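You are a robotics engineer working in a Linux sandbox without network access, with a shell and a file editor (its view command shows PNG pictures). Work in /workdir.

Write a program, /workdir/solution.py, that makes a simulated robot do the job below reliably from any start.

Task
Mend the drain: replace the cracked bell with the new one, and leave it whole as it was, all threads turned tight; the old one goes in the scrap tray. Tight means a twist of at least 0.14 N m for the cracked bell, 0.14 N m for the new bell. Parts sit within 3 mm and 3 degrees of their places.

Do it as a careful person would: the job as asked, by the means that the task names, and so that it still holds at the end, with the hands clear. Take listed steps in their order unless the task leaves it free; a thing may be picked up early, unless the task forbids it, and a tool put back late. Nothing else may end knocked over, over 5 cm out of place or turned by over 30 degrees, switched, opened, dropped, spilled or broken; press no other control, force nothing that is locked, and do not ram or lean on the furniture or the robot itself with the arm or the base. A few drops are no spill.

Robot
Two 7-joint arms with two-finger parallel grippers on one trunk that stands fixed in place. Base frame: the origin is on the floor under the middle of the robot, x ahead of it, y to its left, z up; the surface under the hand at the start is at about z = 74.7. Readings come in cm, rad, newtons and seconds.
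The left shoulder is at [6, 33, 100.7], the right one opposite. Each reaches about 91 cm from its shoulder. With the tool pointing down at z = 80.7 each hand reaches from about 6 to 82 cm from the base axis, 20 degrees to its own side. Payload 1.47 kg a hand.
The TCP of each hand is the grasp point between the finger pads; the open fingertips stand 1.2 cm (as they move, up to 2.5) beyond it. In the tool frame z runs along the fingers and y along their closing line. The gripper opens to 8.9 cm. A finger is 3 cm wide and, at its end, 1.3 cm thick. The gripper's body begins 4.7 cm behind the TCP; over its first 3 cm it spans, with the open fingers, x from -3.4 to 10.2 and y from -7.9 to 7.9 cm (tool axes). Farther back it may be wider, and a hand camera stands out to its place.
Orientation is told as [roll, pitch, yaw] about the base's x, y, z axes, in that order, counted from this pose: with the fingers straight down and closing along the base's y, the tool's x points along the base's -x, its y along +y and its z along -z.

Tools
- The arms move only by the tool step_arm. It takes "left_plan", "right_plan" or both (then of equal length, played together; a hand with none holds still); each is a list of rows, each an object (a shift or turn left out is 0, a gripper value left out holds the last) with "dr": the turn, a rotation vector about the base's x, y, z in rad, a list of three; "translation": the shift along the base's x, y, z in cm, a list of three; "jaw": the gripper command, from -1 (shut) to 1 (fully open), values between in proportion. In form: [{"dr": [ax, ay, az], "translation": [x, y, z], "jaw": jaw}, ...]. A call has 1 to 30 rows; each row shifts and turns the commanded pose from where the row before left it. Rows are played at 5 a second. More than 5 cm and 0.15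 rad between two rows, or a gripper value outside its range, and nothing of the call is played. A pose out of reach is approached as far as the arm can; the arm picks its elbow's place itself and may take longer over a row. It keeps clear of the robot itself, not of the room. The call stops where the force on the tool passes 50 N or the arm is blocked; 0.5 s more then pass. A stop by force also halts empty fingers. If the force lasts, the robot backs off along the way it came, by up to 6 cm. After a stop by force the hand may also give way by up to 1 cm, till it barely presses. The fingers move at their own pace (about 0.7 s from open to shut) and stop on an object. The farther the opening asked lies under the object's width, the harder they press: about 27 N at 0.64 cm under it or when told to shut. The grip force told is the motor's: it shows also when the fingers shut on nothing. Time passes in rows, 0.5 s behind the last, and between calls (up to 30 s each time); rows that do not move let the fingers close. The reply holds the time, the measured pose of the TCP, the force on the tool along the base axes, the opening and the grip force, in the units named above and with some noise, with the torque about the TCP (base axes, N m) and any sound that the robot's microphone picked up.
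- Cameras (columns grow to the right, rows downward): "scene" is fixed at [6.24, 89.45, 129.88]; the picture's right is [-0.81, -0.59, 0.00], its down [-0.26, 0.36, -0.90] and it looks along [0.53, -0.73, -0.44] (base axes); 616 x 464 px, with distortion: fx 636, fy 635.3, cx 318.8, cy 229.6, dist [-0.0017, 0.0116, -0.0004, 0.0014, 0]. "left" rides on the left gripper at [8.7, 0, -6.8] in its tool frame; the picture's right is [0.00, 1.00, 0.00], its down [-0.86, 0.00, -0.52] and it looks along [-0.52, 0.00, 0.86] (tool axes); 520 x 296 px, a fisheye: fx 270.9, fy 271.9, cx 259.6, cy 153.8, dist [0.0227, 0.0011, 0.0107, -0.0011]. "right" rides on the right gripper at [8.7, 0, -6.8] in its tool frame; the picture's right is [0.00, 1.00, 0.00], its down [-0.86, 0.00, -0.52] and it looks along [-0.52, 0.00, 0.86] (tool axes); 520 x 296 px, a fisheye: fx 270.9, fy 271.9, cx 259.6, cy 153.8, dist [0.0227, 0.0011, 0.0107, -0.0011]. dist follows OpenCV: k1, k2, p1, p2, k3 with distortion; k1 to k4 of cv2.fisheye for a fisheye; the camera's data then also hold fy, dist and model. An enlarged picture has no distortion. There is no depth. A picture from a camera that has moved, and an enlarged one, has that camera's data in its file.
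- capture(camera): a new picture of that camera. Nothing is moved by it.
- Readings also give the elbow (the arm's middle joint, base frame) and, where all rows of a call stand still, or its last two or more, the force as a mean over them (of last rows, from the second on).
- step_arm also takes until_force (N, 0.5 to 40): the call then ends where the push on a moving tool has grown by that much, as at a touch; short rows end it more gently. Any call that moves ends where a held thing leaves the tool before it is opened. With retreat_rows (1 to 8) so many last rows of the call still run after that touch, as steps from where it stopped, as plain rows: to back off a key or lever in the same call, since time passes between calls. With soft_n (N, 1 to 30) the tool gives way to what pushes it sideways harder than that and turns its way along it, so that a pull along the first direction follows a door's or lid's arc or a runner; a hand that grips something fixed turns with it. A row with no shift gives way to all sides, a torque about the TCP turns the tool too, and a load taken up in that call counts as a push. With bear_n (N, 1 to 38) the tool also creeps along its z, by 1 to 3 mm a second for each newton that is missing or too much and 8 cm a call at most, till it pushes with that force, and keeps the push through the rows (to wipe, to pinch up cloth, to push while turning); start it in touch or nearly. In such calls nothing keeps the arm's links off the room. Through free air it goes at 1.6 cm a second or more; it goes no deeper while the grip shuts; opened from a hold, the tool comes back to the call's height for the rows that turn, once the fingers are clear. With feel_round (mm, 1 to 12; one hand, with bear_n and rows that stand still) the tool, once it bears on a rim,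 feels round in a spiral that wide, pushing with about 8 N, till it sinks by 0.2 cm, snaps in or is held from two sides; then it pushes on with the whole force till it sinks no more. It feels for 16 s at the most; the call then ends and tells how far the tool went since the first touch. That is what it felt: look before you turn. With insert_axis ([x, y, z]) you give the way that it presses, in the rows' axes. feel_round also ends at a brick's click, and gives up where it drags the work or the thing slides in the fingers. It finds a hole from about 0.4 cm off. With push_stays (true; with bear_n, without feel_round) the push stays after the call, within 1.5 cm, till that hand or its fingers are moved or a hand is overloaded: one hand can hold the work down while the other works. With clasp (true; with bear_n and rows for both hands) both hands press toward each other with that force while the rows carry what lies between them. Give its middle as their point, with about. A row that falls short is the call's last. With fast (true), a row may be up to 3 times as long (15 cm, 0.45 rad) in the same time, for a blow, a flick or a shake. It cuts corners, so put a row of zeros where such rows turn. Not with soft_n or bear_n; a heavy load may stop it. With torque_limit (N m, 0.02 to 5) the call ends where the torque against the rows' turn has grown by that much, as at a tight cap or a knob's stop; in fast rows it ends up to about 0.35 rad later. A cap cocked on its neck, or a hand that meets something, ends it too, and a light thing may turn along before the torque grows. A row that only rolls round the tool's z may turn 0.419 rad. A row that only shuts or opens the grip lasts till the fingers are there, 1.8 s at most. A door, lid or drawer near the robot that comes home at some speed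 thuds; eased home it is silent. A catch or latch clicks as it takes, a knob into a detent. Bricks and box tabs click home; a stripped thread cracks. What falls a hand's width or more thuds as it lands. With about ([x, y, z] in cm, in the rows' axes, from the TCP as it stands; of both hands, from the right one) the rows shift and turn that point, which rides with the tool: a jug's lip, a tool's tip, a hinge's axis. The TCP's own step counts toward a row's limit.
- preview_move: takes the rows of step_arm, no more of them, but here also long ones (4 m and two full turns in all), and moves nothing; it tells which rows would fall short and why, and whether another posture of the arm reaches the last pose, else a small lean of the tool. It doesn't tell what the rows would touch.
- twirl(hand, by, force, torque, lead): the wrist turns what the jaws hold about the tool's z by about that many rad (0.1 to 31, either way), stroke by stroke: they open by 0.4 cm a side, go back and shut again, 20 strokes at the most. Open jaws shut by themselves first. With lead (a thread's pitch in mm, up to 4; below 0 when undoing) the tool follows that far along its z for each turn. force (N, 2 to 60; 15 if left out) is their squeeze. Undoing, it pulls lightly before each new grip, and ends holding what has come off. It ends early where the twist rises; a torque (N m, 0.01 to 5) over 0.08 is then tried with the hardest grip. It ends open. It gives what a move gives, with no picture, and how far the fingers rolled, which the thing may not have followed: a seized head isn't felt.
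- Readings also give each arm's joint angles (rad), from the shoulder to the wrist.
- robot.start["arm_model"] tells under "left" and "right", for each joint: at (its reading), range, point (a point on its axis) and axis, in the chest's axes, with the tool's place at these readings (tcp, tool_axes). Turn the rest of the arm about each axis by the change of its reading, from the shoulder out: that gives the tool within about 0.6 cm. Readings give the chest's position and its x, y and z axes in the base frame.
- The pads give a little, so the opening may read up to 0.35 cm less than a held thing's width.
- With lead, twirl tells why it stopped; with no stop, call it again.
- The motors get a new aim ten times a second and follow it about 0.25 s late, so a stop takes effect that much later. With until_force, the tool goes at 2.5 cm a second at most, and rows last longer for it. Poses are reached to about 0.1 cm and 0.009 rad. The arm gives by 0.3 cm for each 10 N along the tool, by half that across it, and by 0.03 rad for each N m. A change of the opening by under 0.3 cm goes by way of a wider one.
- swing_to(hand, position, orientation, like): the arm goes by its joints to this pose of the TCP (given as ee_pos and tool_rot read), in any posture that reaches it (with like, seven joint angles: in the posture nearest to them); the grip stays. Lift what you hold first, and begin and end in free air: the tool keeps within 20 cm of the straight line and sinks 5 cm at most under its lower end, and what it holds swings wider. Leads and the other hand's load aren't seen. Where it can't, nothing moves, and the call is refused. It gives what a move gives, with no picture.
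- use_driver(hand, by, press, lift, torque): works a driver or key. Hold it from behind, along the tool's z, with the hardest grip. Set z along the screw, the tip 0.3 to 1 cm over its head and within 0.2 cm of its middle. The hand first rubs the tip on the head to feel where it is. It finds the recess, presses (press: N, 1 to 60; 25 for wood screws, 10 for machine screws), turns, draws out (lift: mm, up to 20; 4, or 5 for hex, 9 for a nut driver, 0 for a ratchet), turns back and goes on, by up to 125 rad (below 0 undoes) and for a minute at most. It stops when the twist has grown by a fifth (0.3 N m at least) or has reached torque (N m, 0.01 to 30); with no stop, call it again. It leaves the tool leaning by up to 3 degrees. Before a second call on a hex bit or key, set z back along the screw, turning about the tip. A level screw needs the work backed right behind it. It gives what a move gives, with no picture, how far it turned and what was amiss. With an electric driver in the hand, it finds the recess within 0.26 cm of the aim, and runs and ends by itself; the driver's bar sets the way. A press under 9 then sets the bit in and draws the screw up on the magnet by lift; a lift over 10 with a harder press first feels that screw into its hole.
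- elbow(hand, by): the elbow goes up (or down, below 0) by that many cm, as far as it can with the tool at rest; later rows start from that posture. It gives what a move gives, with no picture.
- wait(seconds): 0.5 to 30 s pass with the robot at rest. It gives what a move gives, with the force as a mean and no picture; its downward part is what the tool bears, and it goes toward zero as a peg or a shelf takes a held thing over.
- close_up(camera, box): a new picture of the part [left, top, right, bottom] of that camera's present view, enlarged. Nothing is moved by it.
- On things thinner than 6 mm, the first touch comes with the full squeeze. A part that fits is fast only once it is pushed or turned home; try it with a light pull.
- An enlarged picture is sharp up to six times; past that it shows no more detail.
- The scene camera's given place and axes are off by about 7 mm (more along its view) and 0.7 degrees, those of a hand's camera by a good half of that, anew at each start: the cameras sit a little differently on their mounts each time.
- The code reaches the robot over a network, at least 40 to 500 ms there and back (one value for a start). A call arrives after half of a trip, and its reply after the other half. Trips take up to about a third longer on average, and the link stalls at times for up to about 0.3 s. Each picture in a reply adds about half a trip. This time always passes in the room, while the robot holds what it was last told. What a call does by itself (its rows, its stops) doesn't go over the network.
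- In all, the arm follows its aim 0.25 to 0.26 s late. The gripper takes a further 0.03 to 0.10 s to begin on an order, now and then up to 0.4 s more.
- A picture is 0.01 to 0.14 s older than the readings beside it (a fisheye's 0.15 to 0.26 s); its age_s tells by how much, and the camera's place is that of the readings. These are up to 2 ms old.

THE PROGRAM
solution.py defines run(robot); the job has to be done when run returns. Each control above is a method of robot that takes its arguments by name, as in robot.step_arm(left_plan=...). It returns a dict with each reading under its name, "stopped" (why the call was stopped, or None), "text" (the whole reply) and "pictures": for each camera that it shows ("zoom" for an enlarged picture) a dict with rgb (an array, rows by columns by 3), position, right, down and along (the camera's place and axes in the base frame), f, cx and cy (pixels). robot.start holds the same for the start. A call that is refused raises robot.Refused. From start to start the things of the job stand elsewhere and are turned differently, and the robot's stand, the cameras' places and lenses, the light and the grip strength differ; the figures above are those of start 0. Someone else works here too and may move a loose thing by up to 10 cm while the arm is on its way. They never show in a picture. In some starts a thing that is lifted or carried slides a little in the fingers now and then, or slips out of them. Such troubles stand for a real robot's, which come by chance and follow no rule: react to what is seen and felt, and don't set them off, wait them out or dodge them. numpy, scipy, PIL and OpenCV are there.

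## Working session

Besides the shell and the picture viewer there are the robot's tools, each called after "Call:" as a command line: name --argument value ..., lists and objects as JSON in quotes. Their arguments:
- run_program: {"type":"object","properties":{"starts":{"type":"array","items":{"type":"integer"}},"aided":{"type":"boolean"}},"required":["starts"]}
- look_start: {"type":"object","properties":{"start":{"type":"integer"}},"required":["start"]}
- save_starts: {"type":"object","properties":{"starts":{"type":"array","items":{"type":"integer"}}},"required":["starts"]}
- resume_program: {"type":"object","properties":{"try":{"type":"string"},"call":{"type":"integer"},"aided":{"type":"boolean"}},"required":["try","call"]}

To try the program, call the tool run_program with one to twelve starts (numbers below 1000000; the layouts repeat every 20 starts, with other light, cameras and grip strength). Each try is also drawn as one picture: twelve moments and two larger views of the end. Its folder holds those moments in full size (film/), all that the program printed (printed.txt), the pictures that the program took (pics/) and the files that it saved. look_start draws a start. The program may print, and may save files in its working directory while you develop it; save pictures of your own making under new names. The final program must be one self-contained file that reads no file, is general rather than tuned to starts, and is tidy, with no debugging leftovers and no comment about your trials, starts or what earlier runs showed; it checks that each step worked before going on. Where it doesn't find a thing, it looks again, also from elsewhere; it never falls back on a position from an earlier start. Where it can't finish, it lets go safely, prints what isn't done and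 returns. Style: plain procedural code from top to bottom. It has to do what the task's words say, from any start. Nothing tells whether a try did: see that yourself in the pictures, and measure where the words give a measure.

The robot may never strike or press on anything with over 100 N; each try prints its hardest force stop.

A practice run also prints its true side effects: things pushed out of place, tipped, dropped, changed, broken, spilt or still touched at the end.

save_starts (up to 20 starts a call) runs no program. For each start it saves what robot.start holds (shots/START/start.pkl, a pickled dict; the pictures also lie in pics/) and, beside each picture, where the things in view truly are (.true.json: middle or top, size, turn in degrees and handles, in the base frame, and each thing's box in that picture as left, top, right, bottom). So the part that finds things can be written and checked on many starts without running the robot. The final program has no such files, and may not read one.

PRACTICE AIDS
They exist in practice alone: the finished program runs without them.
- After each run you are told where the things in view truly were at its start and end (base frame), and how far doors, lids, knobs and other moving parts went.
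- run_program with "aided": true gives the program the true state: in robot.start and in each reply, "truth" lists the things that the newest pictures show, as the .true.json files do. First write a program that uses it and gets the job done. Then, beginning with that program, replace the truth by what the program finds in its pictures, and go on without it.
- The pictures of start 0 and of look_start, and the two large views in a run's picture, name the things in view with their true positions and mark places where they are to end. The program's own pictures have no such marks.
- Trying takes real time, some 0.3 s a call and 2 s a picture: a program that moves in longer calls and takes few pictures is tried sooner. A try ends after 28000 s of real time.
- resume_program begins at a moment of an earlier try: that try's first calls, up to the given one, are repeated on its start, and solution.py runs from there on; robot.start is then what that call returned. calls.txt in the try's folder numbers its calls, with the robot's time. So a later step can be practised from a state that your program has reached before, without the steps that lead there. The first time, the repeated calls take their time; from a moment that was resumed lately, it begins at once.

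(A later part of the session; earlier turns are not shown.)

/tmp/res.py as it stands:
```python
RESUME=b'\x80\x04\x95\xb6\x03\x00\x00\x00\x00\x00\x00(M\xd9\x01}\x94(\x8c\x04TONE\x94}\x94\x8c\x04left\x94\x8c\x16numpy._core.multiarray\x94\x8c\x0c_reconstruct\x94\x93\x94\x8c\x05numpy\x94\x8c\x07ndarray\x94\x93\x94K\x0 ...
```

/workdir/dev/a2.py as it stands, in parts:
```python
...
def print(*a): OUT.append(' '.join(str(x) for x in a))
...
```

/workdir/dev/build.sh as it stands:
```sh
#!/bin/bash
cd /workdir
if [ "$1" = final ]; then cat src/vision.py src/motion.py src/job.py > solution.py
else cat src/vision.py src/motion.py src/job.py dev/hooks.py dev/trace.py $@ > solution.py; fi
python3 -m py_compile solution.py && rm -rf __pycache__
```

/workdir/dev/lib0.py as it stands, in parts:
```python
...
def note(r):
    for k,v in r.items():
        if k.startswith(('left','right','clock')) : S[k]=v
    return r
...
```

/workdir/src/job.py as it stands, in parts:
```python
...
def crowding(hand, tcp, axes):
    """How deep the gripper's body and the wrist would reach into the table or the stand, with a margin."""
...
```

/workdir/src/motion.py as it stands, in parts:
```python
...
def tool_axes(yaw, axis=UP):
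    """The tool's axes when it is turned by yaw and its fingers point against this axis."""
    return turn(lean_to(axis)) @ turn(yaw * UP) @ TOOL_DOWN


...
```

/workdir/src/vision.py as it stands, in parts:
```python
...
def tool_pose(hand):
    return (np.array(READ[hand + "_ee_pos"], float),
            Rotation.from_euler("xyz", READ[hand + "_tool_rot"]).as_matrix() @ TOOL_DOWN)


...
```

```bash
cd /workdir; sed -n 330,650p src/job.py
```

```text
    hemmed_in = (flat_distance(pose[0], DRAIN[hand]) < STAND_WIDTH / 2
                 or crowding(hand, grip["tcp"], tool_axes(grip["yaw"], grip["axis"])) > 3)
    plan = over_lip if hemmed_in and tilt_of(pose[1]) > 2.0 else across_body
    grip = plan(hand, pose)
    if not travel(robot, hand, grip["tcp"] + 8 * grip["axis"], grip["yaw"], grip["axis"], grip["opening"]):
        return None
    pose, score = search(name, [look(robot, hand)], pose[0] + PARTS[name]["middle"] * pose[1], [1.0] * 3, pose[1], 0.25)
    grip = plan(hand, pose)
    if score < 0.4 or not travel(robot, hand, grip["tcp"] + 6 * grip["axis"], grip["yaw"], grip["axis"]):
        return None
    move(robot, hand, grip["tcp"], stride=0.4, until_force=4)
    short = np.linalg.norm(tool_pose(hand)[0] - grip["tcp"])
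    if short > 1.2 or not grip["widths"][0] < set_fingers(robot, hand, 0) < grip["widths"][1]:
        back_off(robot, hand, grip["opening"])
        return None
    return {"name": name, "by_handle": False, "width": READ[hand + "_grip_width"], "foot": grip["foot"], "axis": -UP,
            "yaw": 0.0, "tip": grip["tip"]}


def unscrew(robot, hand):
    """Undo the held bell and draw it off its thread. Tells whether it came free."""
    undone = YAW[hand] + THREAD_TURN + 0.12
    move(robot, hand, tool_pose(hand)[0] + THREAD_RISE * UP, undone, swing=0.1, torque_limit=0.7)
    free = tool_pose(hand)[0] + 1.5 * UP
    return any(not move(robot, hand, free, stride=0.4, until_force=6) for _ in range(2))


def bar_in_reach(hand, name, pose, views):
    """Whether the hand can get at a bell's bar as the bell lies."""
    foot, axis = pose
    tcp = foot + (PARTS[name]["face"] + FINGERTIP) * axis
    yaw = choose_yaw(hand, tcp, axis, bar_direction(pose, views)[0], np.pi, 0.0)
    cramped = flat_distance(foot, DRAIN[hand]) > STAND_WIDTH / 2 and crowding(hand, tcp, tool_axes(yaw, axis)) > 3.5
    return tilt_of(axis) < TUMBLED and not cramped


def take(robot, hand, name, pose, views):
    """Grip the part as it lies, and free it if it is a bell on the thread. Gives the hold, or None."""
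    if "bell" in name and not bar_in_reach(hand, name, pose, views):
        return grip_body(robot, hand, name, pose)
    hold = grip_handle(robot, hand, name, pose, views)
    if hold is not None and in_socket(hand, name, pose) and not unscrew(robot, hand):
        let_go(robot, hand)
        return None
    return hold


def held_pose(hand, hold):
    tcp, axes = tool_pose(hand)
    return tcp + axes @ hold["foot"], axes @ hold["axis"]


def still_held(hand, hold):
    """Whether the fingers are as far apart as when they took the part. Also keeps track of where it is."""
    held = abs(READ[hand + "_grip_width"] - hold["width"]) < min(0.35, 0.7 * hold["width"])
    if held:
        LAST[hold["name"]] = held_pose(hand, hold)[0]
        TURNED[hold["name"]] = attitude(hand)[0] + hold["yaw"]
    else:
        LAST[hold["name"]] = tool_pose(hand)[0]
    return held


def measure_hold(robot, hand, hold):
    """See how the part sits in the fingers now. Tells whether it is still held."""
    name, view = hold["name"], look(robot, hand)
    if not still_held(hand, hold) or not hold["by_handle"]:
        return still_held(hand, hold)
    foot, axis = held_pose(hand, hold)
    pose, score = search(name, [view], foot + PARTS[name]["middle"] * axis, [0.9, 0.9, 0.9], axis, 0.15)
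    if score > GOOD - 0.1:
        tcp, axes = tool_pose(hand)
        hold.update(foot=(pose[0] - tcp) @ axes, axis=pose[1] @ axes)
        if "bell" not in name:
            hold["yaw"] = pattern_yaw(name, pose, view, TURNED[name]) - attitude(hand)[0]
    return True


def bring(robot, hand, hold, foot, yaw, **options):
    """Move the held part, level, till its foot is at this place. Tells whether it got there, still held."""
    axis = turn(-lean_to(tool_axes(yaw) @ hold["axis"])) @ UP
    stopped = move(robot, hand, foot - tool_axes(yaw, axis) @ hold["foot"], yaw, axis, **options)
    return still_held(hand, hold) and not stopped


def carry(robot, hand, hold, place, yaw):
    """Lift the part clear of the stand and take it over this place. Tells whether it is there, still held."""
    foot, axis = held_pose(hand, hold)
    high = DRAIN[hand][2] + 2.0
    rise = max(high + PARTS[hold["name"]]["radius"] * np.sin(tilt_of(axis)) - foot[2], 2.0)
    make_room(robot, hand, place)
    stopped = move(robot, hand, tool_pose(hand)[0] + rise * UP, stride=2.0)
    if not still_held(hand, hold) or stopped or not measure_hold(robot, hand, hold):
        return False
    if tilt_of(axis) > 0.1 and not bring(robot, hand, hold, held_pose(hand, hold)[0], YAW[hand]):
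        return False
    return bring(robot, hand, hold, at_height(place, high), yaw, stride=2.5)


def lower(robot, hand, hold, place, yaw):
    """Lower the held part onto this place till it rests. Gives how much too high it rests, or None if it is lost.

    Without a yaw for the hand, the part is turned as it was in the whole drain.
    """
    for gap in (4.0, 1.2, 0.7, 0.7, 0.7):
        turned = HOME[hold["name"]]["yaw"] - hold["yaw"] if yaw is None else yaw
        foot = held_pose(hand, hold)[0]
        if foot[2] > place[2] + gap + 0.3 or gap < 1 and flat_distance(foot, place) > 0.08:
            options = {"stride": 2.0} if gap > 2 else {"stride": 0.5, "until_force": 4}
            if not bring(robot, hand, hold, place + gap * UP, turned, **options):
                break
        if gap > 1 and not measure_hold(robot, hand, hold):
            return None
    else:
        feel(robot, hand, -3.0 * UP)
    return held_pose(hand, hold)[0][2] - place[2] if still_held(hand, hold) else None


def let_go(robot, hand, resting=True):
    """Leave the hand empty and clear. A part that is held and not yet resting is first lowered till it does."""
    if not resting and READ[hand + "_grip_width"] > 0.15:
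        feel(robot, hand, -20 * UP)
    back_off(robot, hand, READ[hand + "_grip_width"] + 2.2)


# ---------------------------------------------------------------- the steps

def set_aside(robot, hand, names):
    """Take the first of these parts out and lay it on the table, leaving room there for the next."""
    name, unsure = names[0], False
    for _ in range(TRIES):
        found, unsure = find(robot, hand, name, unsure), True
        if found is None:
            continue
        LAST[name], axis = found[0]
        clear = flat_distance(LAST[name], DRAIN[hand]) > STAND_WIDTH / 2 + PARTS[name]["radius"] - 0.25
        if clear and LAST[name][2] < table_height(hand) + 2 and tilt_of(axis) < 0.25:
            return True
        spots = free_spots(robot, hand, [PARTS[each]["radius"] for each in names])
        hold = take(robot, hand, name, *found) if spots else None
        if hold is not None:
            laid = carry(robot, hand, hold, spots[0], 0.0) and lower(robot, hand, hold, spots[0], 0.0) is not None
            let_go(robot, hand, resting=laid)
            unsure = not laid
    return False


def scrap_old_bell(robot, hand):
    """Unscrew the cracked bell and lay it in the tray. If it only fell there, it is taken up and laid down."""
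    name, unsure, in_tray, laid = "cracked bell", False, False, False
    level = table_height(hand) + 2
    for _ in range(TRIES):
        found, unsure = find(robot, hand, name, unsure), True
        if found is None:
            continue
        LAST[name] = found[0][0] + PARTS[name]["middle"] * found[0][1]
        middle, score = match_tray(found[1], at_height(LAST[name], level))
        in_tray = score > 0.25 and flat_distance(LAST[name], middle) < 4.5 and LAST[name][2] < level + 2.6
        if in_tray and laid:
            break
        hold = take(robot, hand, name, *found)
        if hold is None:
            continue
        in_tray = laid = False
        if not carry(robot, hand, hold, LAST["tray"] - [7, 0, 0], 0.0):
            let_go(robot, hand, resting=False)
            continue
        middle, score = match_tray([look(robot, hand)], at_height(LAST["tray"], level))
        if score > 0.25:
            LAST["tray"] = at_height(middle, LAST["tray"][2])
        laid = (bring(robot, hand, hold, at_height(LAST["tray"], DRAIN[hand][2] + 2), 0.0)
                and lower(robot, hand, hold, LAST["tray"], 0.0) is not None)
        let_go(robot, hand, resting=laid)
        unsure = not (laid and hold["by_handle"])
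    return in_tray


def twist(robot, hand):
    """The wrist's torque about the vertical, as a mean of a few readings."""
    return np.mean([note(robot.wait(seconds=0.5))[hand + "_ft_torque"][2] for _ in range(2)])


def tighten(robot, hand, hold):
    """Press the held bell on and turn it to its stop. Tells whether it went down its thread and holds the twist."""
    start, top, idle = YAW[hand], tool_pose(hand)[0][2], twist(robot, hand)
    about = (held_pose(hand, hold)[0] - tool_pose(hand)[0]).tolist()
    if not move(robot, hand, yaw=start - THREAD_TURN - 1.2, swing=0.07, bear_n=4, torque_limit=TWIST, about=about):
        return False
    for _ in range(24):
        move(robot, hand, yaw=YAW[hand] - 0.005)
        held, turned = twist(robot, hand) - idle, start - YAW[hand]
        if held > TWIST:
            print(f"The new bell turned {np.degrees(turned):.0f} degrees and holds a twist of {held:.2f} N m.")
            return turned > THREAD_TURN - 0.15 and top - tool_pose(hand)[0][2] > THREAD_RISE / 3
    return False


def tip_towards_upright(robot, hand, hold, spot):
    """Lay a bell that is held by its body on the table, tipped as far towards upright as the hand can."""
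    yaw = SIDE_OF[hand] * np.pi / 2
    arrived = carry(robot, hand, hold, spot, yaw)
    for key in ("axis", "foot"):
        hold[key] = turn([0, -hold["tip"], 0]) @ hold[key]
    arrived = (arrived and bring(robot, hand, hold, spot + 10 * UP, yaw)
               and lower(robot, hand, hold, spot, yaw) is not None)
    let_go(robot, hand, resting=arrived)


def fit_new_bell(robot, hand):
    """Set the new bell on the thread and turn it tight."""
    name, unsure, spots = "new bell", False, None
    home = seat(hand, name)
    start = choose_yaw(hand, home + 6 * UP, UP, HOME["cracked bell"]["yaw"] + THREAD_TURN, np.pi, 0.0)
    for _ in range(2 * TRIES):
        found, unsure = find(robot, hand, name, unsure), True
        if found is None:
            continue
        LAST[name] = found[0][0]
        if spots is None and not bar_in_reach(hand, name, *found):
            spots = free_spots(robot, hand, [9.0], LAST[name]) or [at_height(LAST[name], table_height(hand))]
        hold = take(robot, hand, name, *found)
        if hold is None:
            continue
        if not hold["by_handle"]:
            tip_towards_upright(robot, hand, hold, spots[0])
            continue
        carried = carry(robot, hand, hold, home, start)
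        excess = lower(robot, hand, hold, home + THREAD_RISE * UP, start) if carried else None
        tight = excess is not None and excess < 0.6 and tighten(robot, hand, hold)
        let_go(robot, hand, resting=excess is not None)
        if tight:
            pose, score = search(name, [look(robot, hand)], home + PARTS[name]["middle"] * UP, [1.0] * 3, UP, 0.15)
            if score > 0.4 and flat_distance(pose[0], home) < 0.3 and abs(pose[0][2] - home[2]) < 0.4:
                return True
    return False


def put_back(robot, hand, name):
    """Lay the basket or the cover in its seat, turned as it was."""
    unsure, was = False, HOME[name]
    home = at_height(DRAIN[hand], was["touch"] - FINGERTIP - PARTS[name]["face"])
    for _ in range(TRIES):
        found, unsure = find(robot, hand, name, unsure), True
        if found is None:
            continue
        LAST[name] = found[0][0]
        hold = take(robot, hand, name, *found)
        if hold is None:
            continue
        if not carry(robot, hand, hold, home, was["yaw"] - hold["yaw"]) or lower(robot, hand, hold, home, None) is None:
            let_go(robot, hand, resting=False)
            continue
        set_fingers(robot, hand, hold["width"] + 2.2)
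        touch = feel(robot, hand, -1.8 * UP)
        back_off(robot, hand)
        view = look(robot, hand)
        pose, score = search(name, [view], home + PARTS[name]["middle"] * UP, [0.6, 0.6, 0.6])
        pose = settled(hand, name, pose)
        TURNED[name] = pattern_yaw(name, pose, view, TURNED[name])
        if (touch is not None and abs(touch[2] - was["touch"]) < 0.15 and score > 0.4
                and flat_distance(pose[0], home) < 0.18 and abs(TURNED[name] - was["yaw"]) < np.radians(2)):
            return True
        unsure = score < 0.4
    return False


def mend(robot, steps):
    """Do the steps in their order and strike each off the list. Gives what stopped the work, or None."""
    guess = find_drain(robot)
    if guess is None or not survey_drain(robot, "left", guess):
        return "the drain was not found"
    for name in ("cover", "basket", "cracked bell"):
        LAST[name] = seat("left", name)
    for names in (["cover", "basket"], ["basket"]):
        if not set_aside(robot, "left", names):
            return f"the {names[0]} could not be laid aside"
        steps.remove(f"take out the {names[0]}")

    DRAIN["right"] = DRAIN["left"]
    LAST["new bell"] = DRAIN["right"] + [-6, -23, 0]
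    LAST["tray"] = find_tray(robot, "right", LAST["new bell"])
    if LAST["tray"] is None:
        return "the scrap tray was not found"
    if not survey_drain(robot, "right", DRAIN["left"]):
        return "the right camera did not find the drain"
    if not scrap_old_bell(robot, "right"):
        return "the cracked bell could not be brought to the tray"
    steps.remove("put the cracked bell in the tray")
    if not fit_new_bell(robot, "right"):
        return "the new bell could not be turned tight on its thread"
    steps.remove("fit the new bell")

    for name in ("basket", "cover"):
        if not put_back(robot, "left", name):
            return f"the {name} could not be seated as it was"
        steps.remove(f"put back the {name}")
    return None


def run(robot):
    note(robot.start)
    steps = ["take out the cover", "take out the basket", "put the cracked bell in the tray", "fit the new bell",
             "put back the basket", "put back the cover"]
    try:
        trouble = mend(robot, steps)
    except robot.Refused as refusal:
        trouble = f"the robot refused a call ({refusal})"
    for hand in DRAIN:
        if READ[hand + "_grasp_force"] > 5:
            let_go(robot, hand, resting=False)
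        here = tool_pose(hand)[0]
        move(robot, hand, at_height(here, max(here[2], DRAIN[hand][2] + 17)))
    if trouble:
        print(f"Stopped: {trouble}. Not done: {', '.join(steps)}.")
    else:
        print("The drain is mended.")
```

```bash
cd /workdir; ls runs/032_start78 | head; grep -n "grip_handle\|DROP" runs/032_start78/out.txt | head -12; sed -n 1,200p runs/032_start78/out.txt | cut -c1-220 | awk 'NR>=60 && NR<=150'
```

```text
calls.txt
film
film.png
log.pkl
out.txt
pics
printed.txt
snap.pkl
solution.py
42:> grip_handle cover
56:< grip_handle ok
100:> grip_handle cover
114:< grip_handle ok
121:DROP put_back cover [ 2.7 14.6  4.9]
146:> grip_handle cover
150:< grip_handle None
169:> grip_handle cover
173:< grip_handle None
192:> grip_handle cover
196:< grip_handle None
215:> grip_handle cover
 search cover 1 v spread [0.9, 0.9, 0.9] sway 0.15 -> [39.96 15.21 89.52] tilt 0.6 score 0.68 err [-0.05  0.1  -0.08] ttilt 0 tyaw -90.0
 yaw 0.3
 hold True [-0.14  0.06  3.01] [ 0.01 -0.   -1.  ] 0.0
  #43 l 9  t 57.6 [43.76, 37.13, 92.58] [-0.004, 0.007, 0.0] F [-0.5, -0.2, 0.0] Tz -0.01 w 2.41 
< carry True
> lower 
  #44 l 6  t 59.5 [44.02, 36.91, 81.6] [-0.002, 0.01, 0.0] F [-0.8, -0.8, -1.2] Tz 0.05 w 2.41 
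 pic 11 left call 46
 search cover 1 v spread [0.9, 0.9, 0.9] sway 0.15 -> [44.18 36.97 78.64] tilt 0.1 score 0.75 err [-0.02  0.07 -0.06] ttilt 1 tyaw -90.0
 yaw 0.2
 hold True [-0.17  0.08  2.99] [ 0.01 -0.   -1.  ] 0.2
  #47 l 6 {'until_force': 4} t 63.3 [43.74, 37.23, 78.73] [-0.002, 0.009, 0.0] F [0.7, -0.1, -1.5] Tz -0.01 w 2.41 
 pic 12 left call 49
 search cover 1 v spread [0.9, 0.9, 0.9] sway 0.15 -> [43.84 37.29 75.74] tilt 0.1 score 0.75 err [-0.06  0.09 -0.06] ttilt 1 tyaw -90.0
 yaw 0.2
 hold True [-0.16  0.09  2.96] [ 0.01 -0.   -1.  ] 0.2
  #50 l 1 {'until_force': 4} t 66.0 [43.86, 36.98, 78.39] [-0.002, 0.009, 0.0] F [-0.4, -0.6, -0.5] Tz 0.01 w 2.41 
  #51 l 10 {'until_force': 3} t 67.5 [43.91, 36.92, 77.64] [-0.004, 0.009, 0.0] F [0.0, 1.0, 0.3] Tz 0.01 w 2.41 ['TOUCH']
< lower 0.04
> let_go 
  #52 l 1  t 68.6 [43.91, 36.92, 77.64] [-0.002, 0.009, 0.0] F [-0.1, -0.5, -0.7] Tz 0.04 w 4.63 
  #53 l 4  t 70.0 [43.98, 36.99, 84.58] [-0.001, 0.007, 0.0] F [-0.9, 0.2, -0.1] Tz -0.01 w 4.63 
< let_go None
> find cover
 at call 53
  #54 l 4  t 71.4 [43.84, 36.85, 96.56] [-0.001, 0.007, 0.002] F [0.4, 0.1, -0.6] Tz 0.01 w 4.63 
  #55 l 3  t 72.5 [39.19, 37.05, 100.5] [-0.002, 0.003, 0.0] F [-0.3, -0.1, -0.5] Tz 0.0 w 4.63 
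 pic 13 left call 57
 search cover 1 v spread [22.0, 26.0, 0.5] sway 0.00 -> [44.12 36.97 74.53] tilt 0.0 score 0.88 err [ 0.02  0.07 -0.17] ttilt 0 tyaw -90.0
 search cover 1 v spread [1.0, 1.0, 0.6] sway 0.00 -> [40.07 15.15 87.27] tilt 0.0 score 0.43 err [ -4.03 -21.75  12.57] ttilt 0 tyaw -90.0
< find ok tilt 0 err 0.2 TRUE [  4.1  21.8 -11.6] tilt 0
< set_aside True
> put_back cover
> find cover
 at call 57
  #58 l 1  t 76.4 [39.1, 37.0, 100.49] [0.001, -0.004, 0.0] F [0.5, 0.2, 0.2] Tz -0.03 w 4.63 
 pic 14 left call 60
 search cover 1 v spread [22.0, 26.0, 0.5] sway 0.00 -> [44.13 36.96 74.55] tilt 0.0 score 0.88 err [ 0.03  0.06 -0.15] ttilt 0 tyaw -90.0
 search cover 1 v spread [1.0, 1.0, 0.6] sway 0.00 -> [40.06 15.16 87.32] tilt 0.0 score 0.41 err [ -4.04 -21.74  12.62] ttilt 0 tyaw -90.0
< find ok tilt 0 err 0.2 TRUE [  4.1  21.8 -11.6] tilt 0
> grip_handle cover
  #61 l 3  t 80.7 [44.11, 36.92, 96.44] [0.0, 0.003, 0.001] F [-0.6, 0.4, -0.3] Tz 0.0 w 4.63 
  #62 l 5  t 82.2 [44.14, 37.13, 83.3] [0.0, 0.002, 0.0] F [0.8, 0.4, -1.3] Tz 0.01 w 4.63 
 pic 15 left call 64
 search cover 1 v spread [1.0, 1.0, 1.0] sway 0.00 -> [44.06 36.99 74.65] tilt 0.0 score 0.87 err [-0.04  0.09 -0.05] ttilt 0 tyaw -90.0
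 yaw 0.2
  #65 l 2 {'until_force': 5} t 86.6 [44.1, 36.91, 78.73] [0.002, 0.0, 0.002] F [-0.3, -0.7, -0.6] Tz 0.03 w 4.63 
 pic 16 left call 67
 search cover 1 v spread [1.0, 1.0, 1.0] sway 0.00 -> [44.06 36.98 74.68] tilt 0.0 score 0.83 err [-0.04  0.08 -0.02] ttilt 0 tyaw -90.0
 yaw 0.3
  #68 l 1  t 89.5 [44.06, 37.01, 78.55] [0.002, 0.0, 0.0] F [0.5, 0.0, 0.5] Tz 0.02 w 4.63 
  #69 l 7 {'until_force': 3} t 91.3 [43.98, 37.0, 77.43] [0.002, 0.0, 0.0] F [0.1, 0.0, 0.0] Tz 0.02 w 4.63 ['TOUCH']
  #70 l 1  t 92.0 [43.97, 37.0, 77.63] [0.002, 0.0, 0.002] F [-0.1, -0.1, 0.5] Tz -0.03 w 4.63 
  #71 l 1  t 93.2 [43.98, 37.02, 77.64] [-0.005, -0.004, -0.009] F [-0.5, 0.3, 1.2] Tz -0.01 w 2.36 
< grip_handle ok
> carry 
  #72 l 8  t 95.4 [44.04, 37.05, 92.42] [-0.005, -0.002, -0.009] F [0.3, 0.2, -1.0] Tz -0.01 w 2.36 
 pic 17 left call 74
 search cover 1 v spread [0.9, 0.9, 0.9] sway 0.15 -> [44.11 37.1  89.46] tilt 0.5 score 0.76 err [-0.    0.1  -0.04] ttilt 0 tyaw -90.0
 yaw 0.2
 hold True [-0.07  0.08  2.94] [ 0.   -0.01 -1.  ] 0.8
DROP put_back cover [ 2.7 14.6  4.9]
  #75 l 6  t 99.6 [41.75, 24.89, 92.35] [-0.003, 0.005, -0.007] F [0.2, -0.8, -0.2] Tz 0.04 w 0.0 
< carry False
> let_go 
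  #76 l 1  t 100.6 [41.75, 24.89, 92.35] [-0.003, 0.005, -0.007] F [-0.8, -0.9, -0.6] Tz 0.01 w 2.2 
  #77 l 4  t 102.0 [41.65, 24.86, 99.38] [-0.003, 0.005, -0.009] F [0.8, 0.4, -1.0] Tz -0.01 w 2.2 
< let_go None
> find cover
 at call 77
  #78 l 2  t 102.9 [36.69, 24.86, 100.53] [-0.002, 0.002, 0.001] F [-0.8, 0.0, -0.3] Tz 0.0 w 2.2 
 pic 18 left call 80
  #81 l 4  t 105.5 [32.76, 33.96, 103.46] [-0.002, 0.002, 0.001] F [-0.8, 0.3, -0.3] Tz 0.04 w 2.2 
 pic 19 left call 83
 search cover 2 v spread [22.0, 26.0, 0.5] sway 0.00 -> [48.68  3.84 74.77] tilt 0.0 score 0.22 err [  5.98 -24.26  -6.13] ttilt 69 tyaw -81.0
 search cover 2 v spread [1.0, 1.0, 0.6] sway 0.00 -> [39.97 14.93 86.41] tilt 0.0 score 0.41 err [ -2.73 -13.17   5.51] ttilt 69 tyaw -81.0
 search cover 2 v spread [10, 10, 6] sway 1.70 -> [39.8  15.19 86.7 ] tilt 4.8 score 0.42 err [ -2.85 -12.99   5.8 ] ttilt 69 tyaw -81.0
 search cover 2 v spread [2.5, 2.5, 2.5] sway 0.70 -> [40.12 14.57 86.73] tilt 5.3 score 0.46 err [ -2.67 -13.59   5.83] ttilt 69 tyaw -81.0
 search cover 2 v spread [2.5, 2.5, 2.5] sway 0.70 -> [40.12 14.37 87.06] tilt 173.7 score 0.57 err [ -2.49 -13.63   3.77] ttilt 69 tyaw -81.0
 search cover 2 v spread [18.0, 20.0, 3.5] sway 1.70 -> [42.72 27.04 81.55] tilt 69.5 score 0.74 err [ 0.02  0.06 -0.13] ttilt 69 tyaw -81.0
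 search cover 2 v spread [2.5, 2.5, 2.5] sway 0.70 -> [42.72 27.04 81.55] tilt 69.5 score 0.74 err [ 0.02  0.06 -0.13] ttilt 69 tyaw -81.0
 search cover 2 v spread [2.5, 2.5, 2.5] sway 0.70 -> [42.73 27.38 81.68] tilt 110.4 score 0.84 err [ 0.04 -1.84 -0.84] ttilt 69 tyaw -81.0
 search cover 2 v spread [5.0, 5.0, 3.5] sway 1.70 -> [42.72 27.04 81.55] tilt 69.5 score 0.74 err [ 0.02  0.06 -0.13] ttilt 69 tyaw -81.0
 search cover 2 v spread [2.5, 2.5, 2.5] sway 0.70 -> [42.72 27.04 81.55] tilt 69.5 score 0.74 err [ 0.02  0.06 -0.13] ttilt 69 tyaw -81.0
 search cover 2 v spread [2.5, 2.5, 2.5] sway 0.70 -> [42.73 27.38 81.68] tilt 110.5 score 0.84 err [ 0.04 -1.84 -0.84] ttilt 69 tyaw -81.0
< find ok tilt 70 err 0.1 TRUE [ 2.7 13.  -5.4] tilt 69
> grip_handle cover
  #84 l 20  t 123.2 [41.22, 35.01, 97.58] [-0.377, 0.976, 1.126] F [-0.3, -0.3, 0.1] Tz 0.02 w 4.62 ["left hand out of reach, approached as far as the arm can: row 18 (row 18: the arm would meet the robot's body; short b
  #85 l 5  t 124.0 [41.33, 35.04, 97.28] [-0.368, 0.982, 1.134] F [-0.4, 0.2, -0.4] Tz -0.02 w 4.62 ["left hand out of reach, approached as far as the arm can: row 1 (row 1: the arm would meet the robot's body; short by 
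  #86 l 4  t 125.4 [41.25, 40.95, 100.95] [-0.368, 0.982, 1.134] F [0.1, 0.0, 0.0] Tz 0.01 w 4.62 
< grip_handle None
```

```bash
cd /workdir; sed -n 146,150p runs/032_start78/out.txt | cut -c1-900; sed -n 169,173p runs/032_start78/out.txt | cut -c1-700; grep -n "grip_handle cover" -A6 runs/032_start7[014]/out.txt | grep -E "0\.[89][0-9]*, |, 1\.[0-9]" | cut -c1-200 | head -20; grep -n "" runs/032_start78/calls.txt | sed -n 76,90p | cut -c1-160
```

```text
> grip_handle cover
  #84 l 20  t 123.2 [41.22, 35.01, 97.58] [-0.377, 0.976, 1.126] F [-0.3, -0.3, 0.1] Tz 0.02 w 4.62 ["left hand out of reach, approached as far as the arm can: row 18 (row 18: the arm would meet the robot's body; short by 0.6 cm and 0.105 rad)"]
  #85 l 5  t 124.0 [41.33, 35.04, 97.28] [-0.368, 0.982, 1.134] F [-0.4, 0.2, -0.4] Tz -0.02 w 4.62 ["left hand out of reach, approached as far as the arm can: row 1 (row 1: the arm would meet the robot's body; short by 2.3 cm and 0.052 rad)"]
  #86 l 4  t 125.4 [41.25, 40.95, 100.95] [-0.368, 0.982, 1.134] F [0.1, 0.0, 0.0] Tz 0.01 w 4.62 
< grip_handle None
> grip_handle cover
  #93 l 20  t 149.8 [41.35, 35.15, 97.55] [-0.368, 0.977, 1.133] F [-0.6, -0.2, 0.8] Tz -0.01 w 4.62 ["left hand out of reach, approached as far as the arm can: row 18 (row 18: the arm would meet the robot's body; short by 0.5 cm and 0.105 rad)"]
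  #94 l 5  t 150.6 [41.43, 35.2, 97.16] [-0.36, 0.984, 1.14] F [-0.3, 0.5, 0.3] Tz 0.0 w 4.62 ["left hand out of reach, approached as far as the arm can: row 1 (row 1: the arm would meet the robot's body; short by 2.2 cm and 0.052 rad)"]
  #95 l 4  t 151.9 [41.5, 41.13, 100.68] [-0.36, 0.984, 1.14] F [-0.2, -0.1, 0.0] Tz -0.02 w 4.62 
< grip_handle None
runs/032_start70/out.txt-46- search cover 1 v spread [1.0, 1.0, 1.0] sway 0.00 -> [44.66 15.06 87.08] tilt 0.0 score 0.79 err [-0.34  0.06  0.38] ttilt 0 tyaw -90.0
runs/032_start70/out.txt-98-  #55 l 4  t 98.1 [46.48, 33.34, 96.68] [0.002, 0.002, -0.522] F [0.0, -0.8, 0.0] Tz -0.01 w 4.59 
runs/032_start70/out.txt-101- search cover 1 v spread [1.0, 1.0, 1.0] sway 0.00 -> [46.56 33.38 75.07] tilt 0.0 score 0.74 err [-0.04 -0.02 -0.03] ttilt 3 tyaw -82.0
runs/032_start70/out.txt-147- search cover 1 v spread [1.0, 1.0, 1.0] sway 0.00 -> [46.51 33.74 74.98] tilt 0.0 score 0.76 err [ 0.01 -0.06 -0.12] ttilt 3 tyaw -81.0
runs/032_start70/out.txt-202-  #115 l 1  t 187.6 [44.9, 14.93, 95.44] [-0.003, -0.002, 0.002] F [-1.5, -0.9, -0.4] Tz 0.02 w 4.56 
runs/032_start70/out.txt-204- search cover 1 v spread [1.0, 1.0, 1.0] sway 0.00 -> [44.9  14.99 86.76] tilt 0.0 score 0.71 err [-0.1   0.09  0.06] ttilt 0 tyaw -90.0
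runs/032_start70/out.txt-253-  #143 l 20  t 235.6 [47.41, 35.15, 96.48] [0.019, 1.222, 1.59] F [0.6, -0.3, -0.5] Tz -0.02 w 4.61 
runs/032_start70/out.txt-254-  #144 l 4  t 237.0 [47.52, 35.14, 84.72] [-0.005, 1.222, 1.564] F [0.3, 0.2, -0.5] Tz 0.0 w 4.61 
runs/032_start70/out.txt-256- search cover 1 v spread [1.0, 1.0, 1.0] sway 0.15 -> [47.27 26.84 81.67] tilt 69.5 score 0.82 err [-0.03 -0.04 -0.01] ttilt 70 tyaw -89.0
runs/032_start70/out.txt-258-  #147 l 2 {'until_force': 5} t 241.6 [47.39, 30.63, 82.88] [-0.005, 1.218, 1.565] F [0.6, -0.2, -0.4] Tz 0.03 w 4.61 
runs/032_start70/out.txt-315- search cover 1 v spread [1.0, 1.0, 1.0] sway 0.00 -> [51.01 41.17 74.65] tilt 0.0 score 0.85 err [ 0.01  0.07 -0.05] ttilt 0 tyaw 180.0
runs/032_start70/out.txt-376- search cover 1 v spread [1.0, 1.0, 1.0] sway 0.00 -> [46.59 34.62 74.85] tilt 0.0 score 0.82 err [-0.01  0.02 -0.05] ttilt 2 tyaw -139.0
runs/032_start70/out.txt-431-  #242 l 1  t 393.1 [44.89, 15.05, 95.42] [-0.007, 0.002, -0.003] F [0.9, 0.2, 0.2] Tz -0.03 w 4.57 
runs/032_start70/out.txt-433- search cover 1 v spread [1.0, 1.0, 1.0] sway 0.00 -> [44.69 14.99 87.21] tilt 0.0 score 0.82 err [-0.41  0.09  0.51] ttilt 0 tyaw -60.0
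runs/032_start70/out.txt-482-  #270 l 21  t 441.3 [47.66, 35.07, 96.38] [0.021, 1.304, 1.583] F [0.4, 0.2, 0.2] Tz 0.06 w 4.6 
runs/032_start70/out.txt-483-  #271 l 5  t 443.0 [47.85, 35.02, 84.08] [-0.004, 1.3, 1.566] F [0.6, -0.1, -0.2] Tz 0.0 w 4.6 
runs/032_start70/out.txt-485- search cover 1 v spread [1.0, 1.0, 1.0] sway 0.15 -> [47.64 26.46 81.83] tilt 73.9 score 0.80 err [-0.06 -0.09 -0.04] ttilt 74 tyaw -18.0
runs/032_start70/out.txt-487-  #274 l 2 {'until_force': 5} t 447.5 [47.57, 30.46, 82.78] [-0.01, 1.292, 1.565] F [0.4, 0.1, -0.2] Tz 0.0 w 4.6 
runs/032_start70/out.txt-543- search cover 1 v spread [1.0, 1.0, 1.0] sway 0.00 -> [50.92 42.94 74.65] tilt 0.0 score 0.85 err [-0.08  0.04 -0.05] ttilt 0 tyaw -140.0
runs/032_start70/out.txt-545-  #306 l 2 {'until_force': 5} t 491.8 [50.95, 42.94, 78.62] [-0.003, -0.003, -0.003] F [0.0, -1.4, -0.6] Tz 0.03 w 4.54 
76:76 100.6 s step_arm
77:77 102.0 s step_arm
78:78 102.9 s step_arm
79:79 104.0 s wait
80:80 104.0 s capture
81:81 105.5 s step_arm
82:82 106.5 s wait
83:83 106.6 s capture
84:84 123.2 s step_arm
85:85 124.0 s step_arm
86:86 125.4 s step_arm
87:87 129.3 s step_arm
88:88 130.4 s wait
89:89 130.4 s capture
90:90 131.9 s step_arm
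```

```bash
cd /workdir; cat dev/res.sh; ls dev; sed -n 1,200p dev/loop.py; cat dev/sab.py; cat /tmp/cfg.py
```

```text
#!/bin/bash
# res.sh run call [extra]: build for resuming
cd /workdir; python3 - $1 $2 <<'P'
import pickle,sys
s=pickle.load(open(f'runs/{sys.argv[1]}/snap.pkl','rb'))[int(sys.argv[2])]
open('/tmp/res.py','w').write('\nRESUME=%r\n'%pickle.dumps(s)); print(s[0],s[2:])
P
shift; shift; dev/build.sh /tmp/res.py $@
S.py
a1.py
a2.py
a3.py
allcand.pkl
b1.py
build.sh
c1.py
c2.py
c3.py
cal.pkl
calib_sets.pkl
cand_016_start11.pkl
cand_016_start12.pkl
cand_016_start13.pkl
cand_016_start14.pkl
cand_016_start15.pkl
cand_016_start16.pkl
cand_017_start17.pkl
cand_020_start16.pkl
cand_022_start22.pkl
cand_022_start24.pkl
cand_022_start26.pkl
cand_022_start29.pkl
cand_024_start30.pkl
cand_024_start35.pkl
cand_024_start36.pkl
dropstat.py
e.py
e1.py
e2.py
e3.py
e4.py
e5.py
ed.py
ev.py
f1.py
f2.py
f3.py
f4.py
f5.py
f6.py
f7.py
fit0.py
fix.pkl
g1.py
g2.py
g3.py
g4.py
g5.py
geo.py
h1.py
h2.py
h3.py
h4.py
hooks.py
l1.py
l2.py
l3.py
lean.pkl
lib0.py
loop.py
marg.py
mont.py
o1.py
o2.py
off.py
q1.py
res.sh
sab.py
sum.py
t1.py
t10.py
t11.py
t2.py
t3.py
t4.py
t5.py
t6.py
t7.py
t8.py
t9.py
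trace.py
v.py

# ================= dev: repeat the steps
def mend(robot,steps):
    guess=find_drain(robot); survey_drain(robot,'left',guess)
    for name in ("cover", "basket", "cracked bell"): LAST[name] = seat("left", name)
    keep=dict(RATE)
    for names,n in ((['cover','basket'],CYCLES[0]),(['basket'],CYCLES[1])):
        RATE.update(keep); name=names[0]
        for _ in range(n):
            if not(set_aside(robot,'left',names) and put_back(robot,'left',name)): break
        RATE.clear()
        if not set_aside(robot,'left',names) and flat_distance(LAST[name],DRAIN['left'])<11: return name
    if not CYCLES[2]: return 'loop end'
    RATE.update(keep)
    LAST["new bell"] = DRAIN["left"] + [-6, -23, 0]; DRAIN["right"] = DRAIN["left"]
    LAST["tray"] = find_tray(robot, "right", LAST["new bell"]); survey_drain(robot, "right", DRAIN["left"])
    for _ in range(CYCLES[3] if len(CYCLES)>3 else 0):
        if not scrap_old_bell(robot,'right'): return 'scrap'
        RATE.clear(); name='cracked bell'; hold=take(robot,'right',name,*find(robot,'right',name,True))
        if hold is None: return 'retake'
        spot=DRAIN['right']+[0,0,-8.55+.3] if hold['by_handle'] else at_height(DRAIN['right']+[-12,-30,0],table_height('right'))
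        carry(robot,'right',hold,spot,0.) and lower(robot,'right',hold,spot,0.); let_go(robot,'right',False); RATE.update(keep)
    if not scrap_old_bell(robot,'right') and flat_distance(LAST['cracked bell'],DRAIN['left'])<11: return 'scrap'
    for _ in range(CYCLES[2] if CYCLES[2]>0 else 0):
        if not fit_new_bell(robot,'right'): return 'fit'
        RATE.clear()
        if not set_aside(robot,'right',['new bell']): return 'aside'
        RATE.update(keep)
    return 'loop end'

# ================= dev: simulated slip-outs
def sabotage(robot):
    rng=np.random.default_rng(int(robot.start['pictures']['left']['rgb'].sum())%100003+SEED); count={}
    def hook(k,kw):
        if k!='step_arm' or len(kw)>1 or not SNAP: return None
        key=list(kw)[0]; h=key.split('_')[0]; step=STEP[0]
        if TAG[0].split(' ')[0] not in('carry','lower','scrap_old_bell') or READ[h+'_grasp_force']<8 or READ[h+'_grip_width']<0.3: return None
        if STEP[1]>=MOST: return None
        rows=kw[key]
        for i in range(len(rows)):
            q=np.abs(tool_pose(h)[0]+np.sum([r['translation'] for r in rows[:i+1]],0)-DRAIN[h])[:2].max()
            if ZONE[0]<q<ZONE[1] and rng.random()<RATE.get(step,0):
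                STEP[1]+=1
                rows=[dict(r) for r in rows[:i+3]]; rows[i]['jaw']=jaw(READ[h+'_grip_width']+1.2)
                rows+=[{'translation':[0,0,0]}]*(i+3-len(rows))+[{'jaw':-1}]
                p=tool_pose(h)[0]+np.sum([r['translation'] for r in rows[:i+1]],0)-DRAIN[h]
                say('DROP',step,np.round(p,1))
                return {key:rows}
    robot.hook=hook

SEED=12; MOST=1; CYCLES=(3,3,0,0); ZONE=(10.5,16.5)
RATE={'set_aside cover':0.5,'set_aside basket':0.5,'put_back basket':0.5,'put_back cover':0.5}
```

```bash
cd /workdir; cat dev/hooks.py | head -120; cat dev/trace.py | head -120
```

```text
# ================= dev hooks
import pickle, builtins, traceback
LOG=[];OUT=[];TAG=['']
def say(*a): OUT.append(' '.join(str(np.round(x,2)) if isinstance(x,(np.ndarray,float)) else str(x) for x in a))
class Spy:
    def __init__(s,robot): s.r=robot; s.start=robot.start; s.Refused=robot.Refused; s.n=0; s.hook=None
    def __getattr__(s,k):
        f=getattr(s.r,k)
        def g(**kw):
            if s.hook: kw=s.hook(k,kw) or kw
            r=f(**kw); s.n+=1
            if k=='capture':
                h=kw['camera']; p=dict(r['pictures'][h]); p['rgb']=cv2.imencode('.png',p['rgb'])[1]
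                R=dict(READ); R.update({a:b for a,b in r.items() if a.startswith(('left_','right_'))})
                LOG.append(dict(tag=TAG[0],hand=h,pic=p,truth=r.get('truth',[]),pos=np.array(R.get(h+'_ee_pos',0)),rpy=R.get(h+'_tool_rot'),w=R.get(h+'_grip_width'),mount=MOUNT.get(h,np.zeros(6)).copy(),tone=TONE.get(h),call=s.n))
                say(' pic',len(LOG)-1,h,'call',s.n)
            elif k=='step_arm':
                h='left' if 'left_plan' in kw else 'right'
                extra=[l[:190] for l in r['text'].split('\n') if not l.startswith(('left_','right_','chest','clock','left joints','right joints','stops so far'))]; extra=['TOUCH' if 'changed by as much' in l else l for l in extra]
                say('  #%d'%s.n,h[0],len(kw[h+'_plan']),{a:b for a,b in kw.items() if not a.endswith('plan')} or '','t',r['clock'],r[h+'_ee_pos'],r[h+'_tool_rot'],'F',r[h+'_wrist_force'],'Tz',r[h+'_ft_torque'][2],'w',r[h+'_grip_width'],extra or '')
            return r
        return g
def dump():
    pickle.dump(LOG,open('log.pkl','wb')); open('out.txt','w').write('\n'.join(OUT))
def T(e,n):
    for t in e:
        if n in t['name']: return t
import copy
STEP=['',0];SNAP={};STEPS='set_aside scrap_old_bell fit_new_bell put_back'.split()
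def _wrap(name,fmt):
    f=globals()[name]
    def g(*a,**k):
        old=TAG[0]; TAG[0]=name+' '+' '.join(x if isinstance(x,str) else x[0] for x in a if isinstance(x,str) and x not in('left','right') or name=='set_aside' and isinstance(x,list))
        if fmt=='io': say('>',TAG[0])
        if name in STEPS: STEP[:]=[TAG[0].strip(),0]; SNAP[TAG[0].strip()]=(a[0].n,copy.deepcopy({k:globals()[k] for k in 'TONE MOUNT YAW DRAIN LAST TURNED HOME'.split()}),name,a[1:])
        if name=='find': SNAP[a[0].n]=(a[0].n,copy.deepcopy({k:globals()[k] for k in 'TONE MOUNT YAW DRAIN LAST TURNED HOME'.split()}),*SNAP[STEP[0]][2:]); say(' at call',a[0].n)
        r=f(*a,**k)
        if name=='find':
            t=_truth(a[2]); tt='TRUE %s tilt %s'%(np.round(np.array(t['centre'])-DRAIN[a[1]],1),t['tilt']) if t else 'TRUE ?'
            say('< find','None' if r is None else 'ok tilt %.0f err %.1f'%(np.degrees(tilt_of(r[0][1])),np.linalg.norm(r[0][0]+r[0][1]*t['size'][2]/2-t['centre']) if t else -1),tt)
        elif fmt=='io': say('<',name,r if not isinstance(r,(tuple,dict)) else 'ok')
        else: fmt(r,*a,**k)
        TAG[0]=old; return r
    globals()[name]=g
def _truth(name):
    t=T(LOG[-1]['truth'],name) if LOG and name!='rim' else None
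    return t
def _search(r,name,views,middle,spread,axis=UP,sway=0.):
    (foot,ax),s=r; t=_truth(name); e=''
    if t: e='err %s ttilt %s tyaw %s'%(np.round(foot+ax*t['size'][2]/2-t['centre'],2),t['tilt'],t['yaw'])
    say(' search',name,len(views),'v spread',np.round(spread,1).tolist(),'sway %.2f'%sway,'->',foot,'tilt %.1f'%np.degrees(tilt_of(ax)),'score %.2f'%s,e)
_wrap('search',_search)
_wrap('calibrate',lambda r,h,*a:say(' calib',h,r,MOUNT[h][:3],np.degrees(MOUNT[h][3:])))
_wrap('pattern_yaw',lambda r,*a:say(' yaw %.1f'%np.degrees(r)))
_wrap('bar_direction',lambda r,*a:say(' bar %.1f %.0f'%(np.degrees(r[0]),r[1])))
_wrap('match_tray',lambda r,*a:say(' tray',r[0],r[1]))
_wrap('twist',lambda r,*a:say(' twist %.3f'%r,YAW))
_wrap('measure_hold',lambda r,rb,h,hold:say(' hold',r,hold['foot'],hold['axis'],'%.1f'%np.degrees(hold['yaw'])))
for _n in 'find grip_handle grip_body unscrew tighten tip_towards_upright carry lower let_go set_aside scrap_old_bell fit_new_bell put_back free_spots find_tray'.split(): _wrap(_n,'io')
_run=run
def run(robot):
    robot=Spy(robot)
    if 'sabotage' in globals(): sabotage(robot)
    try:
        if 'RESUME' in globals():
            n,state,name,args=pickle.loads(RESUME); note(robot.start); robot.n=n
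            for k in state: globals()[k].update(state[k])
            builtins.print('step:',globals()[name](robot,*args))
        else: _run(robot)
    except Exception: say(traceback.format_exc()); builtins.print('CRASH',traceback.format_exc()[-120:])
    dump(); pickle.dump(SNAP,open('snap.pkl','wb'))
```

```bash
cd /workdir; cat > /tmp/probe.py <<'E'

def run(robot):
    n,state,name,args=pickle.loads(RESUME); note(robot.start)
    for k in state: globals()[k].update(state[k])
    hand='left'; start,R0=tool_pose(hand)
    for tilt in (50,70,80):
      axis=np.array([0,np.sin(np.radians(tilt)),np.cos(np.radians(tilt))])
      for x in (36,42.7):
        out=[]
        for gap in (8.8,2.8):
          tcp=np.array([x,27.04,81.55])+gap*axis
          for yaw in np.arange(-1,9)*np.pi/6:
            rows=[{'translation':(tcp-start).tolist(),'dr':Rotation.from_matrix(tool_axes(yaw,axis)@R0.T).as_rotvec().tolist()}]
            r=robot.preview_move(left_plan=rows)
            if (tilt,x,gap)==(70,42.7,8.8): print(round(yaw,2),round(crowding(hand,tcp,tool_axes(yaw,axis)),1),{k:v for k,v in r.items() if k not in('text','pictures') and not k.startswith(('left_','right_','chest'))},r['text'][:330].replace('\n',' | '))
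            out.append('x' if 'short' in r['text'] else 'o')
          out.append(' ')
        print(tilt,x,''.join(out))
E
dev/res.sh 032_start78 77 /tmp/probe.py
```

```text
77 ('put_back', ('left', 'cover'))
```

Call:
resume_program --try "runs/032_start78" --call 77 --aided true

```text
start 78: the program ran to its end; ended at 108 s after 120 calls; force stops 0; side effects: none; picture: runs/033_start78/film.png
truly, at the start (base frame, cm): strainer basket middle [40.0, 15.0, 85.2], turned -90.0 degrees; slotted drain cover middle [40.0, 15.0, 87.9], turned -90.0 degrees; new bell middle [29.2, -3.0, 77.1], turned -132.0 degrees; trap scrap top [45.1, -9.4, 75.1], turned -93.0 degrees; scrap tray middle [45.1, -9.4, 76.2], turned -93.0 degrees; leaflet middle [62.6, 29.7, 88.0], turned -85.0 degrees; round bean tin middle [35.0, 51.0, 75.8], turned -90.0 degrees; brass finial middle [36.0, -33.5, 75.7], turned 90.0 degrees; brass finial middle [42.5, -33.5, 75.7], turned 90.0 degrees; brass finial middle [29.5, -33.5, 75.7], turned 90.0 degrees; brass finial middle [49.0, -33.5, 75.7], turned 90.0 degrees
truly, at the end (base frame, cm): strainer basket middle [40.0, 15.0, 85.2], turned -90.0 degrees; slotted drain cover middle [43.5, 36.1, 75.9], turned -114.0 degrees; new bell middle [29.2, -3.0, 77.1], turned -132.0 degrees; trap scrap top [45.1, -9.4, 75.1], turned -93.0 degrees; leaflet middle [62.6, 29.7, 88.0], turned -85.0 degrees; brass finial middle [29.5, -33.5, 75.7], turned 90.0 degrees; brass finial middle [36.0, -33.5, 75.7], turned 90.0 degrees; scrap tray middle [45.1, -9.4, 76.2], turned -93.0 degrees; round bean tin middle [35.0, 51.0, 75.8], turned -90.0 degrees; brass finial middle [42.5, -33.5, 75.7], turned 90.0 degrees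; brass finial middle [49.0, -33.5, 75.7], turned 90.0 degrees; square wooden plate middle [33.5, -46.5, 76.6], turned -90.0 degrees; shelf rest middle [41.5, -46.5, 75.4], turned -90.0 degrees; square wooden plate middle [49.5, -46.5, 76.6], turned -90.0 degrees
truly, parts that move: green gift box right inner wall turns from 90 (shut) to 0 (open) degrees: 0 at the start, 0 to 0 on the way, 0 at the end; green gift box right wall top turns from 90 (shut) to 0 (open) degrees: 0 at the start, 0 to 0 on the way, 0 at the end; green gift box right outer wall turns from 90 (shut) to 0 (open) degrees: -0 at the start, -0 to -0 on the way, -0 at the end; green gift box right back ear turns from 90 (shut) to 0 (open) degrees: 0 at the start, 0 to 0 on the way, 0 at the end; green gift box right lid wing turns from 90 (shut) to 0 (open) degrees: 0 at the start, 0 to 0 on the way, 0 at the end; green gift box right front ear turns from 90 (shut) to 0 (open) degrees: -0 at the start, -0 to -0 on the way, -0 at the end
4.7, 76.7]}, {'name': 'square wooden plate', 'centre': [33.5, -46.5, 76.6], 'size': [12.6, 12.6, 1.0], 'yaw': -90.0, 'tilt': 0, 'foot_top_z': [76.1, 77.1]}, {'name': 'shelf rest', 'centre': [41.5, -46.5, 75.4], 'size': [7.8, 30.0, 1.4], 'yaw': -90.0, 'tilt': 0, 'foot_top_z': [74.7, 76.1]}, {'name': 'square wooden plate', 'centre': [49.5, -46.5, 76.6], 'size': [12.6, 12.6, 1.0], 'yaw': -90.0, 'tilt': 0, 'foot_top_z': [76.1, 77.1]}]} every row is in reach
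4.19 0.1 {'stopped': None, 'every row is in reach': '', 'truth': [{'name': 'strainer basket', 'centre': [40.0, 15.0, 85.2], 'size': [14.0, 14.0, 2.6], 'yaw': -90.0, 'tilt': 0, 'foot_top_z': [83.9, 86.5]}, {'name': 'slotted drain cover', 'centre': [43.5, 36.1, 75.9], 'size': [15.0, 15.0, 2.4], 'yaw': -114.0, 'tilt': 0, 'foot_top_z': [74.7, 77.1]}, {'name': 'new bell', 'centre': [29.2, -3.0, 77.1], 'size': [7.3, 7.3, 4.8], 'yaw': -132.0, 'tilt': 0, 'foot_top_z': [74.7, 79.5]}, {'name': 'trap scrap', 'top': [45.1, -9.4, 75.1], 'size': [14.4, 12.4], 'yaw': -93.0}, {'name': 'leaflet', 'centre': [62.6, 29.7, 88.0], 'size': [42.0, 19.3, 26.5], 'yaw': -85.0, 'tilt': 0, 'foot_top_z': [74.7, 101.2]}, {'name': 'brass finial', 'centre': [29.5, -33.5, 75.7], 'size': [1.8, 1.8, 2.0], 'yaw': 90.0, 'tilt': 0, 'foot_top_z': [74.7, 76.7]}, {'name': 'brass finial', 'centre': [36.0, -33.5, 75.7], 'size': [1.8, 1.8, 2.0], 'yaw': 90.0, 'tilt': 0, 'foot_top_z': [74.7, 76.7]}, {'name': 'scrap tray', 'centre': [45.1, -9.4, 76.2], 'size': [15.0, 13.0, 3.0], 'yaw': -93.0, 'tilt': 0, 'foot_top_z': [74.7, 77.7]}, {'name': 'round bean tin', 'centre': [35.0, 51.0, 75.8], 'size': [5.5, 5.5, 2.2], 'yaw': -90.0, 'tilt': 0, 'foot_top_z': [74.7, 76.9]}, {'name': 'brass finial', 'centre': [42.5, -33.5, 75.7], 'size': [1.8, 1.8, 2.0], 'yaw': 90.0, 'tilt': 0, 'foot_top_z': [74.7, 76.7]}, {'name': 'brass finial', 'centre': [49.0, -33.5, 75.7], 'size': [1.8, 1.8, 2.0], 'yaw': 90.0, 'tilt': 0, 'foot_top_z': [74.7, 76.7]}, {'name': 'square wooden plate', 'centre': [33.5, -46.5, 76.6], 'size': [12.6, 12.6, 1.0], 'yaw': -90.0, 'tilt': 0, 'foot_top_z': [76.1, 77.1]}, {'name': 'shelf rest', 'centre': [41.5, -46.5, 75.4], 'size': [7.8, 30.0, 1.4], 'yaw': -90.0, 'tilt': 0, 'foot_top_z': [74.7, 76.1]}, {'name': 'square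 wooden plate', 'centre': [49.5, -46.5, 76.6], 'size': [12.6, 12.6, 1.0], 'yaw': -90.0, 'tilt': 0, 'foot_top_z': [76.1, 77.1]}]} every row is in reach
70 42.7 ooooxxxooo ooooxxxooo 
80 36 oooooxxxoo oooooxxxoo 
80 42.7 ooooxxxooo ooooxxxooo
```

```bash
cd /workdir; python3 - <<'E'
import re
for l in open('runs/033_start78/printed.txt'):
    l=re.sub(r"'truth': \[.*\]\}\]\}",'',l.rstrip())
    print(l[:420])
E
```

```text
50 36 ooooxxxooo ooooxxxooo
50 42.7 ooooxxxooo ooooxxxooo
70 36 oooooxxxoo oooooxxxoo
-0.52 0.0 {'stopped': None, 'every row is in reach': '',  every row is in reach
0.0 0.0 {'stopped': None, 'every row is in reach': '',  every row is in reach
0.52 0.0 {'stopped': None, 'every row is in reach': '',  every row is in reach
1.05 0.0 {'stopped': None, 'every row is in reach': '',  every row is in reach
1.57 0.0 {'stopped': None, 'left hand would fall short': "row 1 (row 1: the arm would meet the robot's body; short by 2.2 cm and 0.227 rad; another posture of the arm reaches the last pose)",  left hand would fall short: row 1 (row 1: the arm would meet the robot's body; short by 2.2 cm and 0.227 rad; another posture of the arm reaches the last pose)
2.09 0.0 {'stopped': None, 'left hand would fall short': "row 1 (row 1: the arm would meet the robot's body; short by 6.7 cm and 0.855 rad; another posture of the arm reaches the last pose)",  left hand would fall short: row 1 (row 1: the arm would meet the robot's body; short by 6.7 cm and 0.855 rad; another posture of the arm reaches the last pose)
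2.62 0.0 {'stopped': None, 'left hand would fall short': "row 1 (row 1: the arm would meet the robot's body; short by 9.1 cm and 1.361 rad; another posture of the arm reaches the last pose)",  left hand would fall short: row 1 (row 1: the arm would meet the robot's body; short by 9.1 cm and 1.361 rad; another posture of the arm reaches the last pose)
3.14 0.0 {'stopped': None, 'every row is in reach': '',  every row is in reach
3.67 0.0 {'stopped': None, 'every row is in reach': '',  every row is in reach
4.19 0.1 {'stopped': None, 'every row is in reach': '',  every row is in reach
70 42.7 ooooxxxooo ooooxxxooo
80 36 oooooxxxoo oooooxxxoo
80 42.7 ooooxxxooo ooooxxxooo
```

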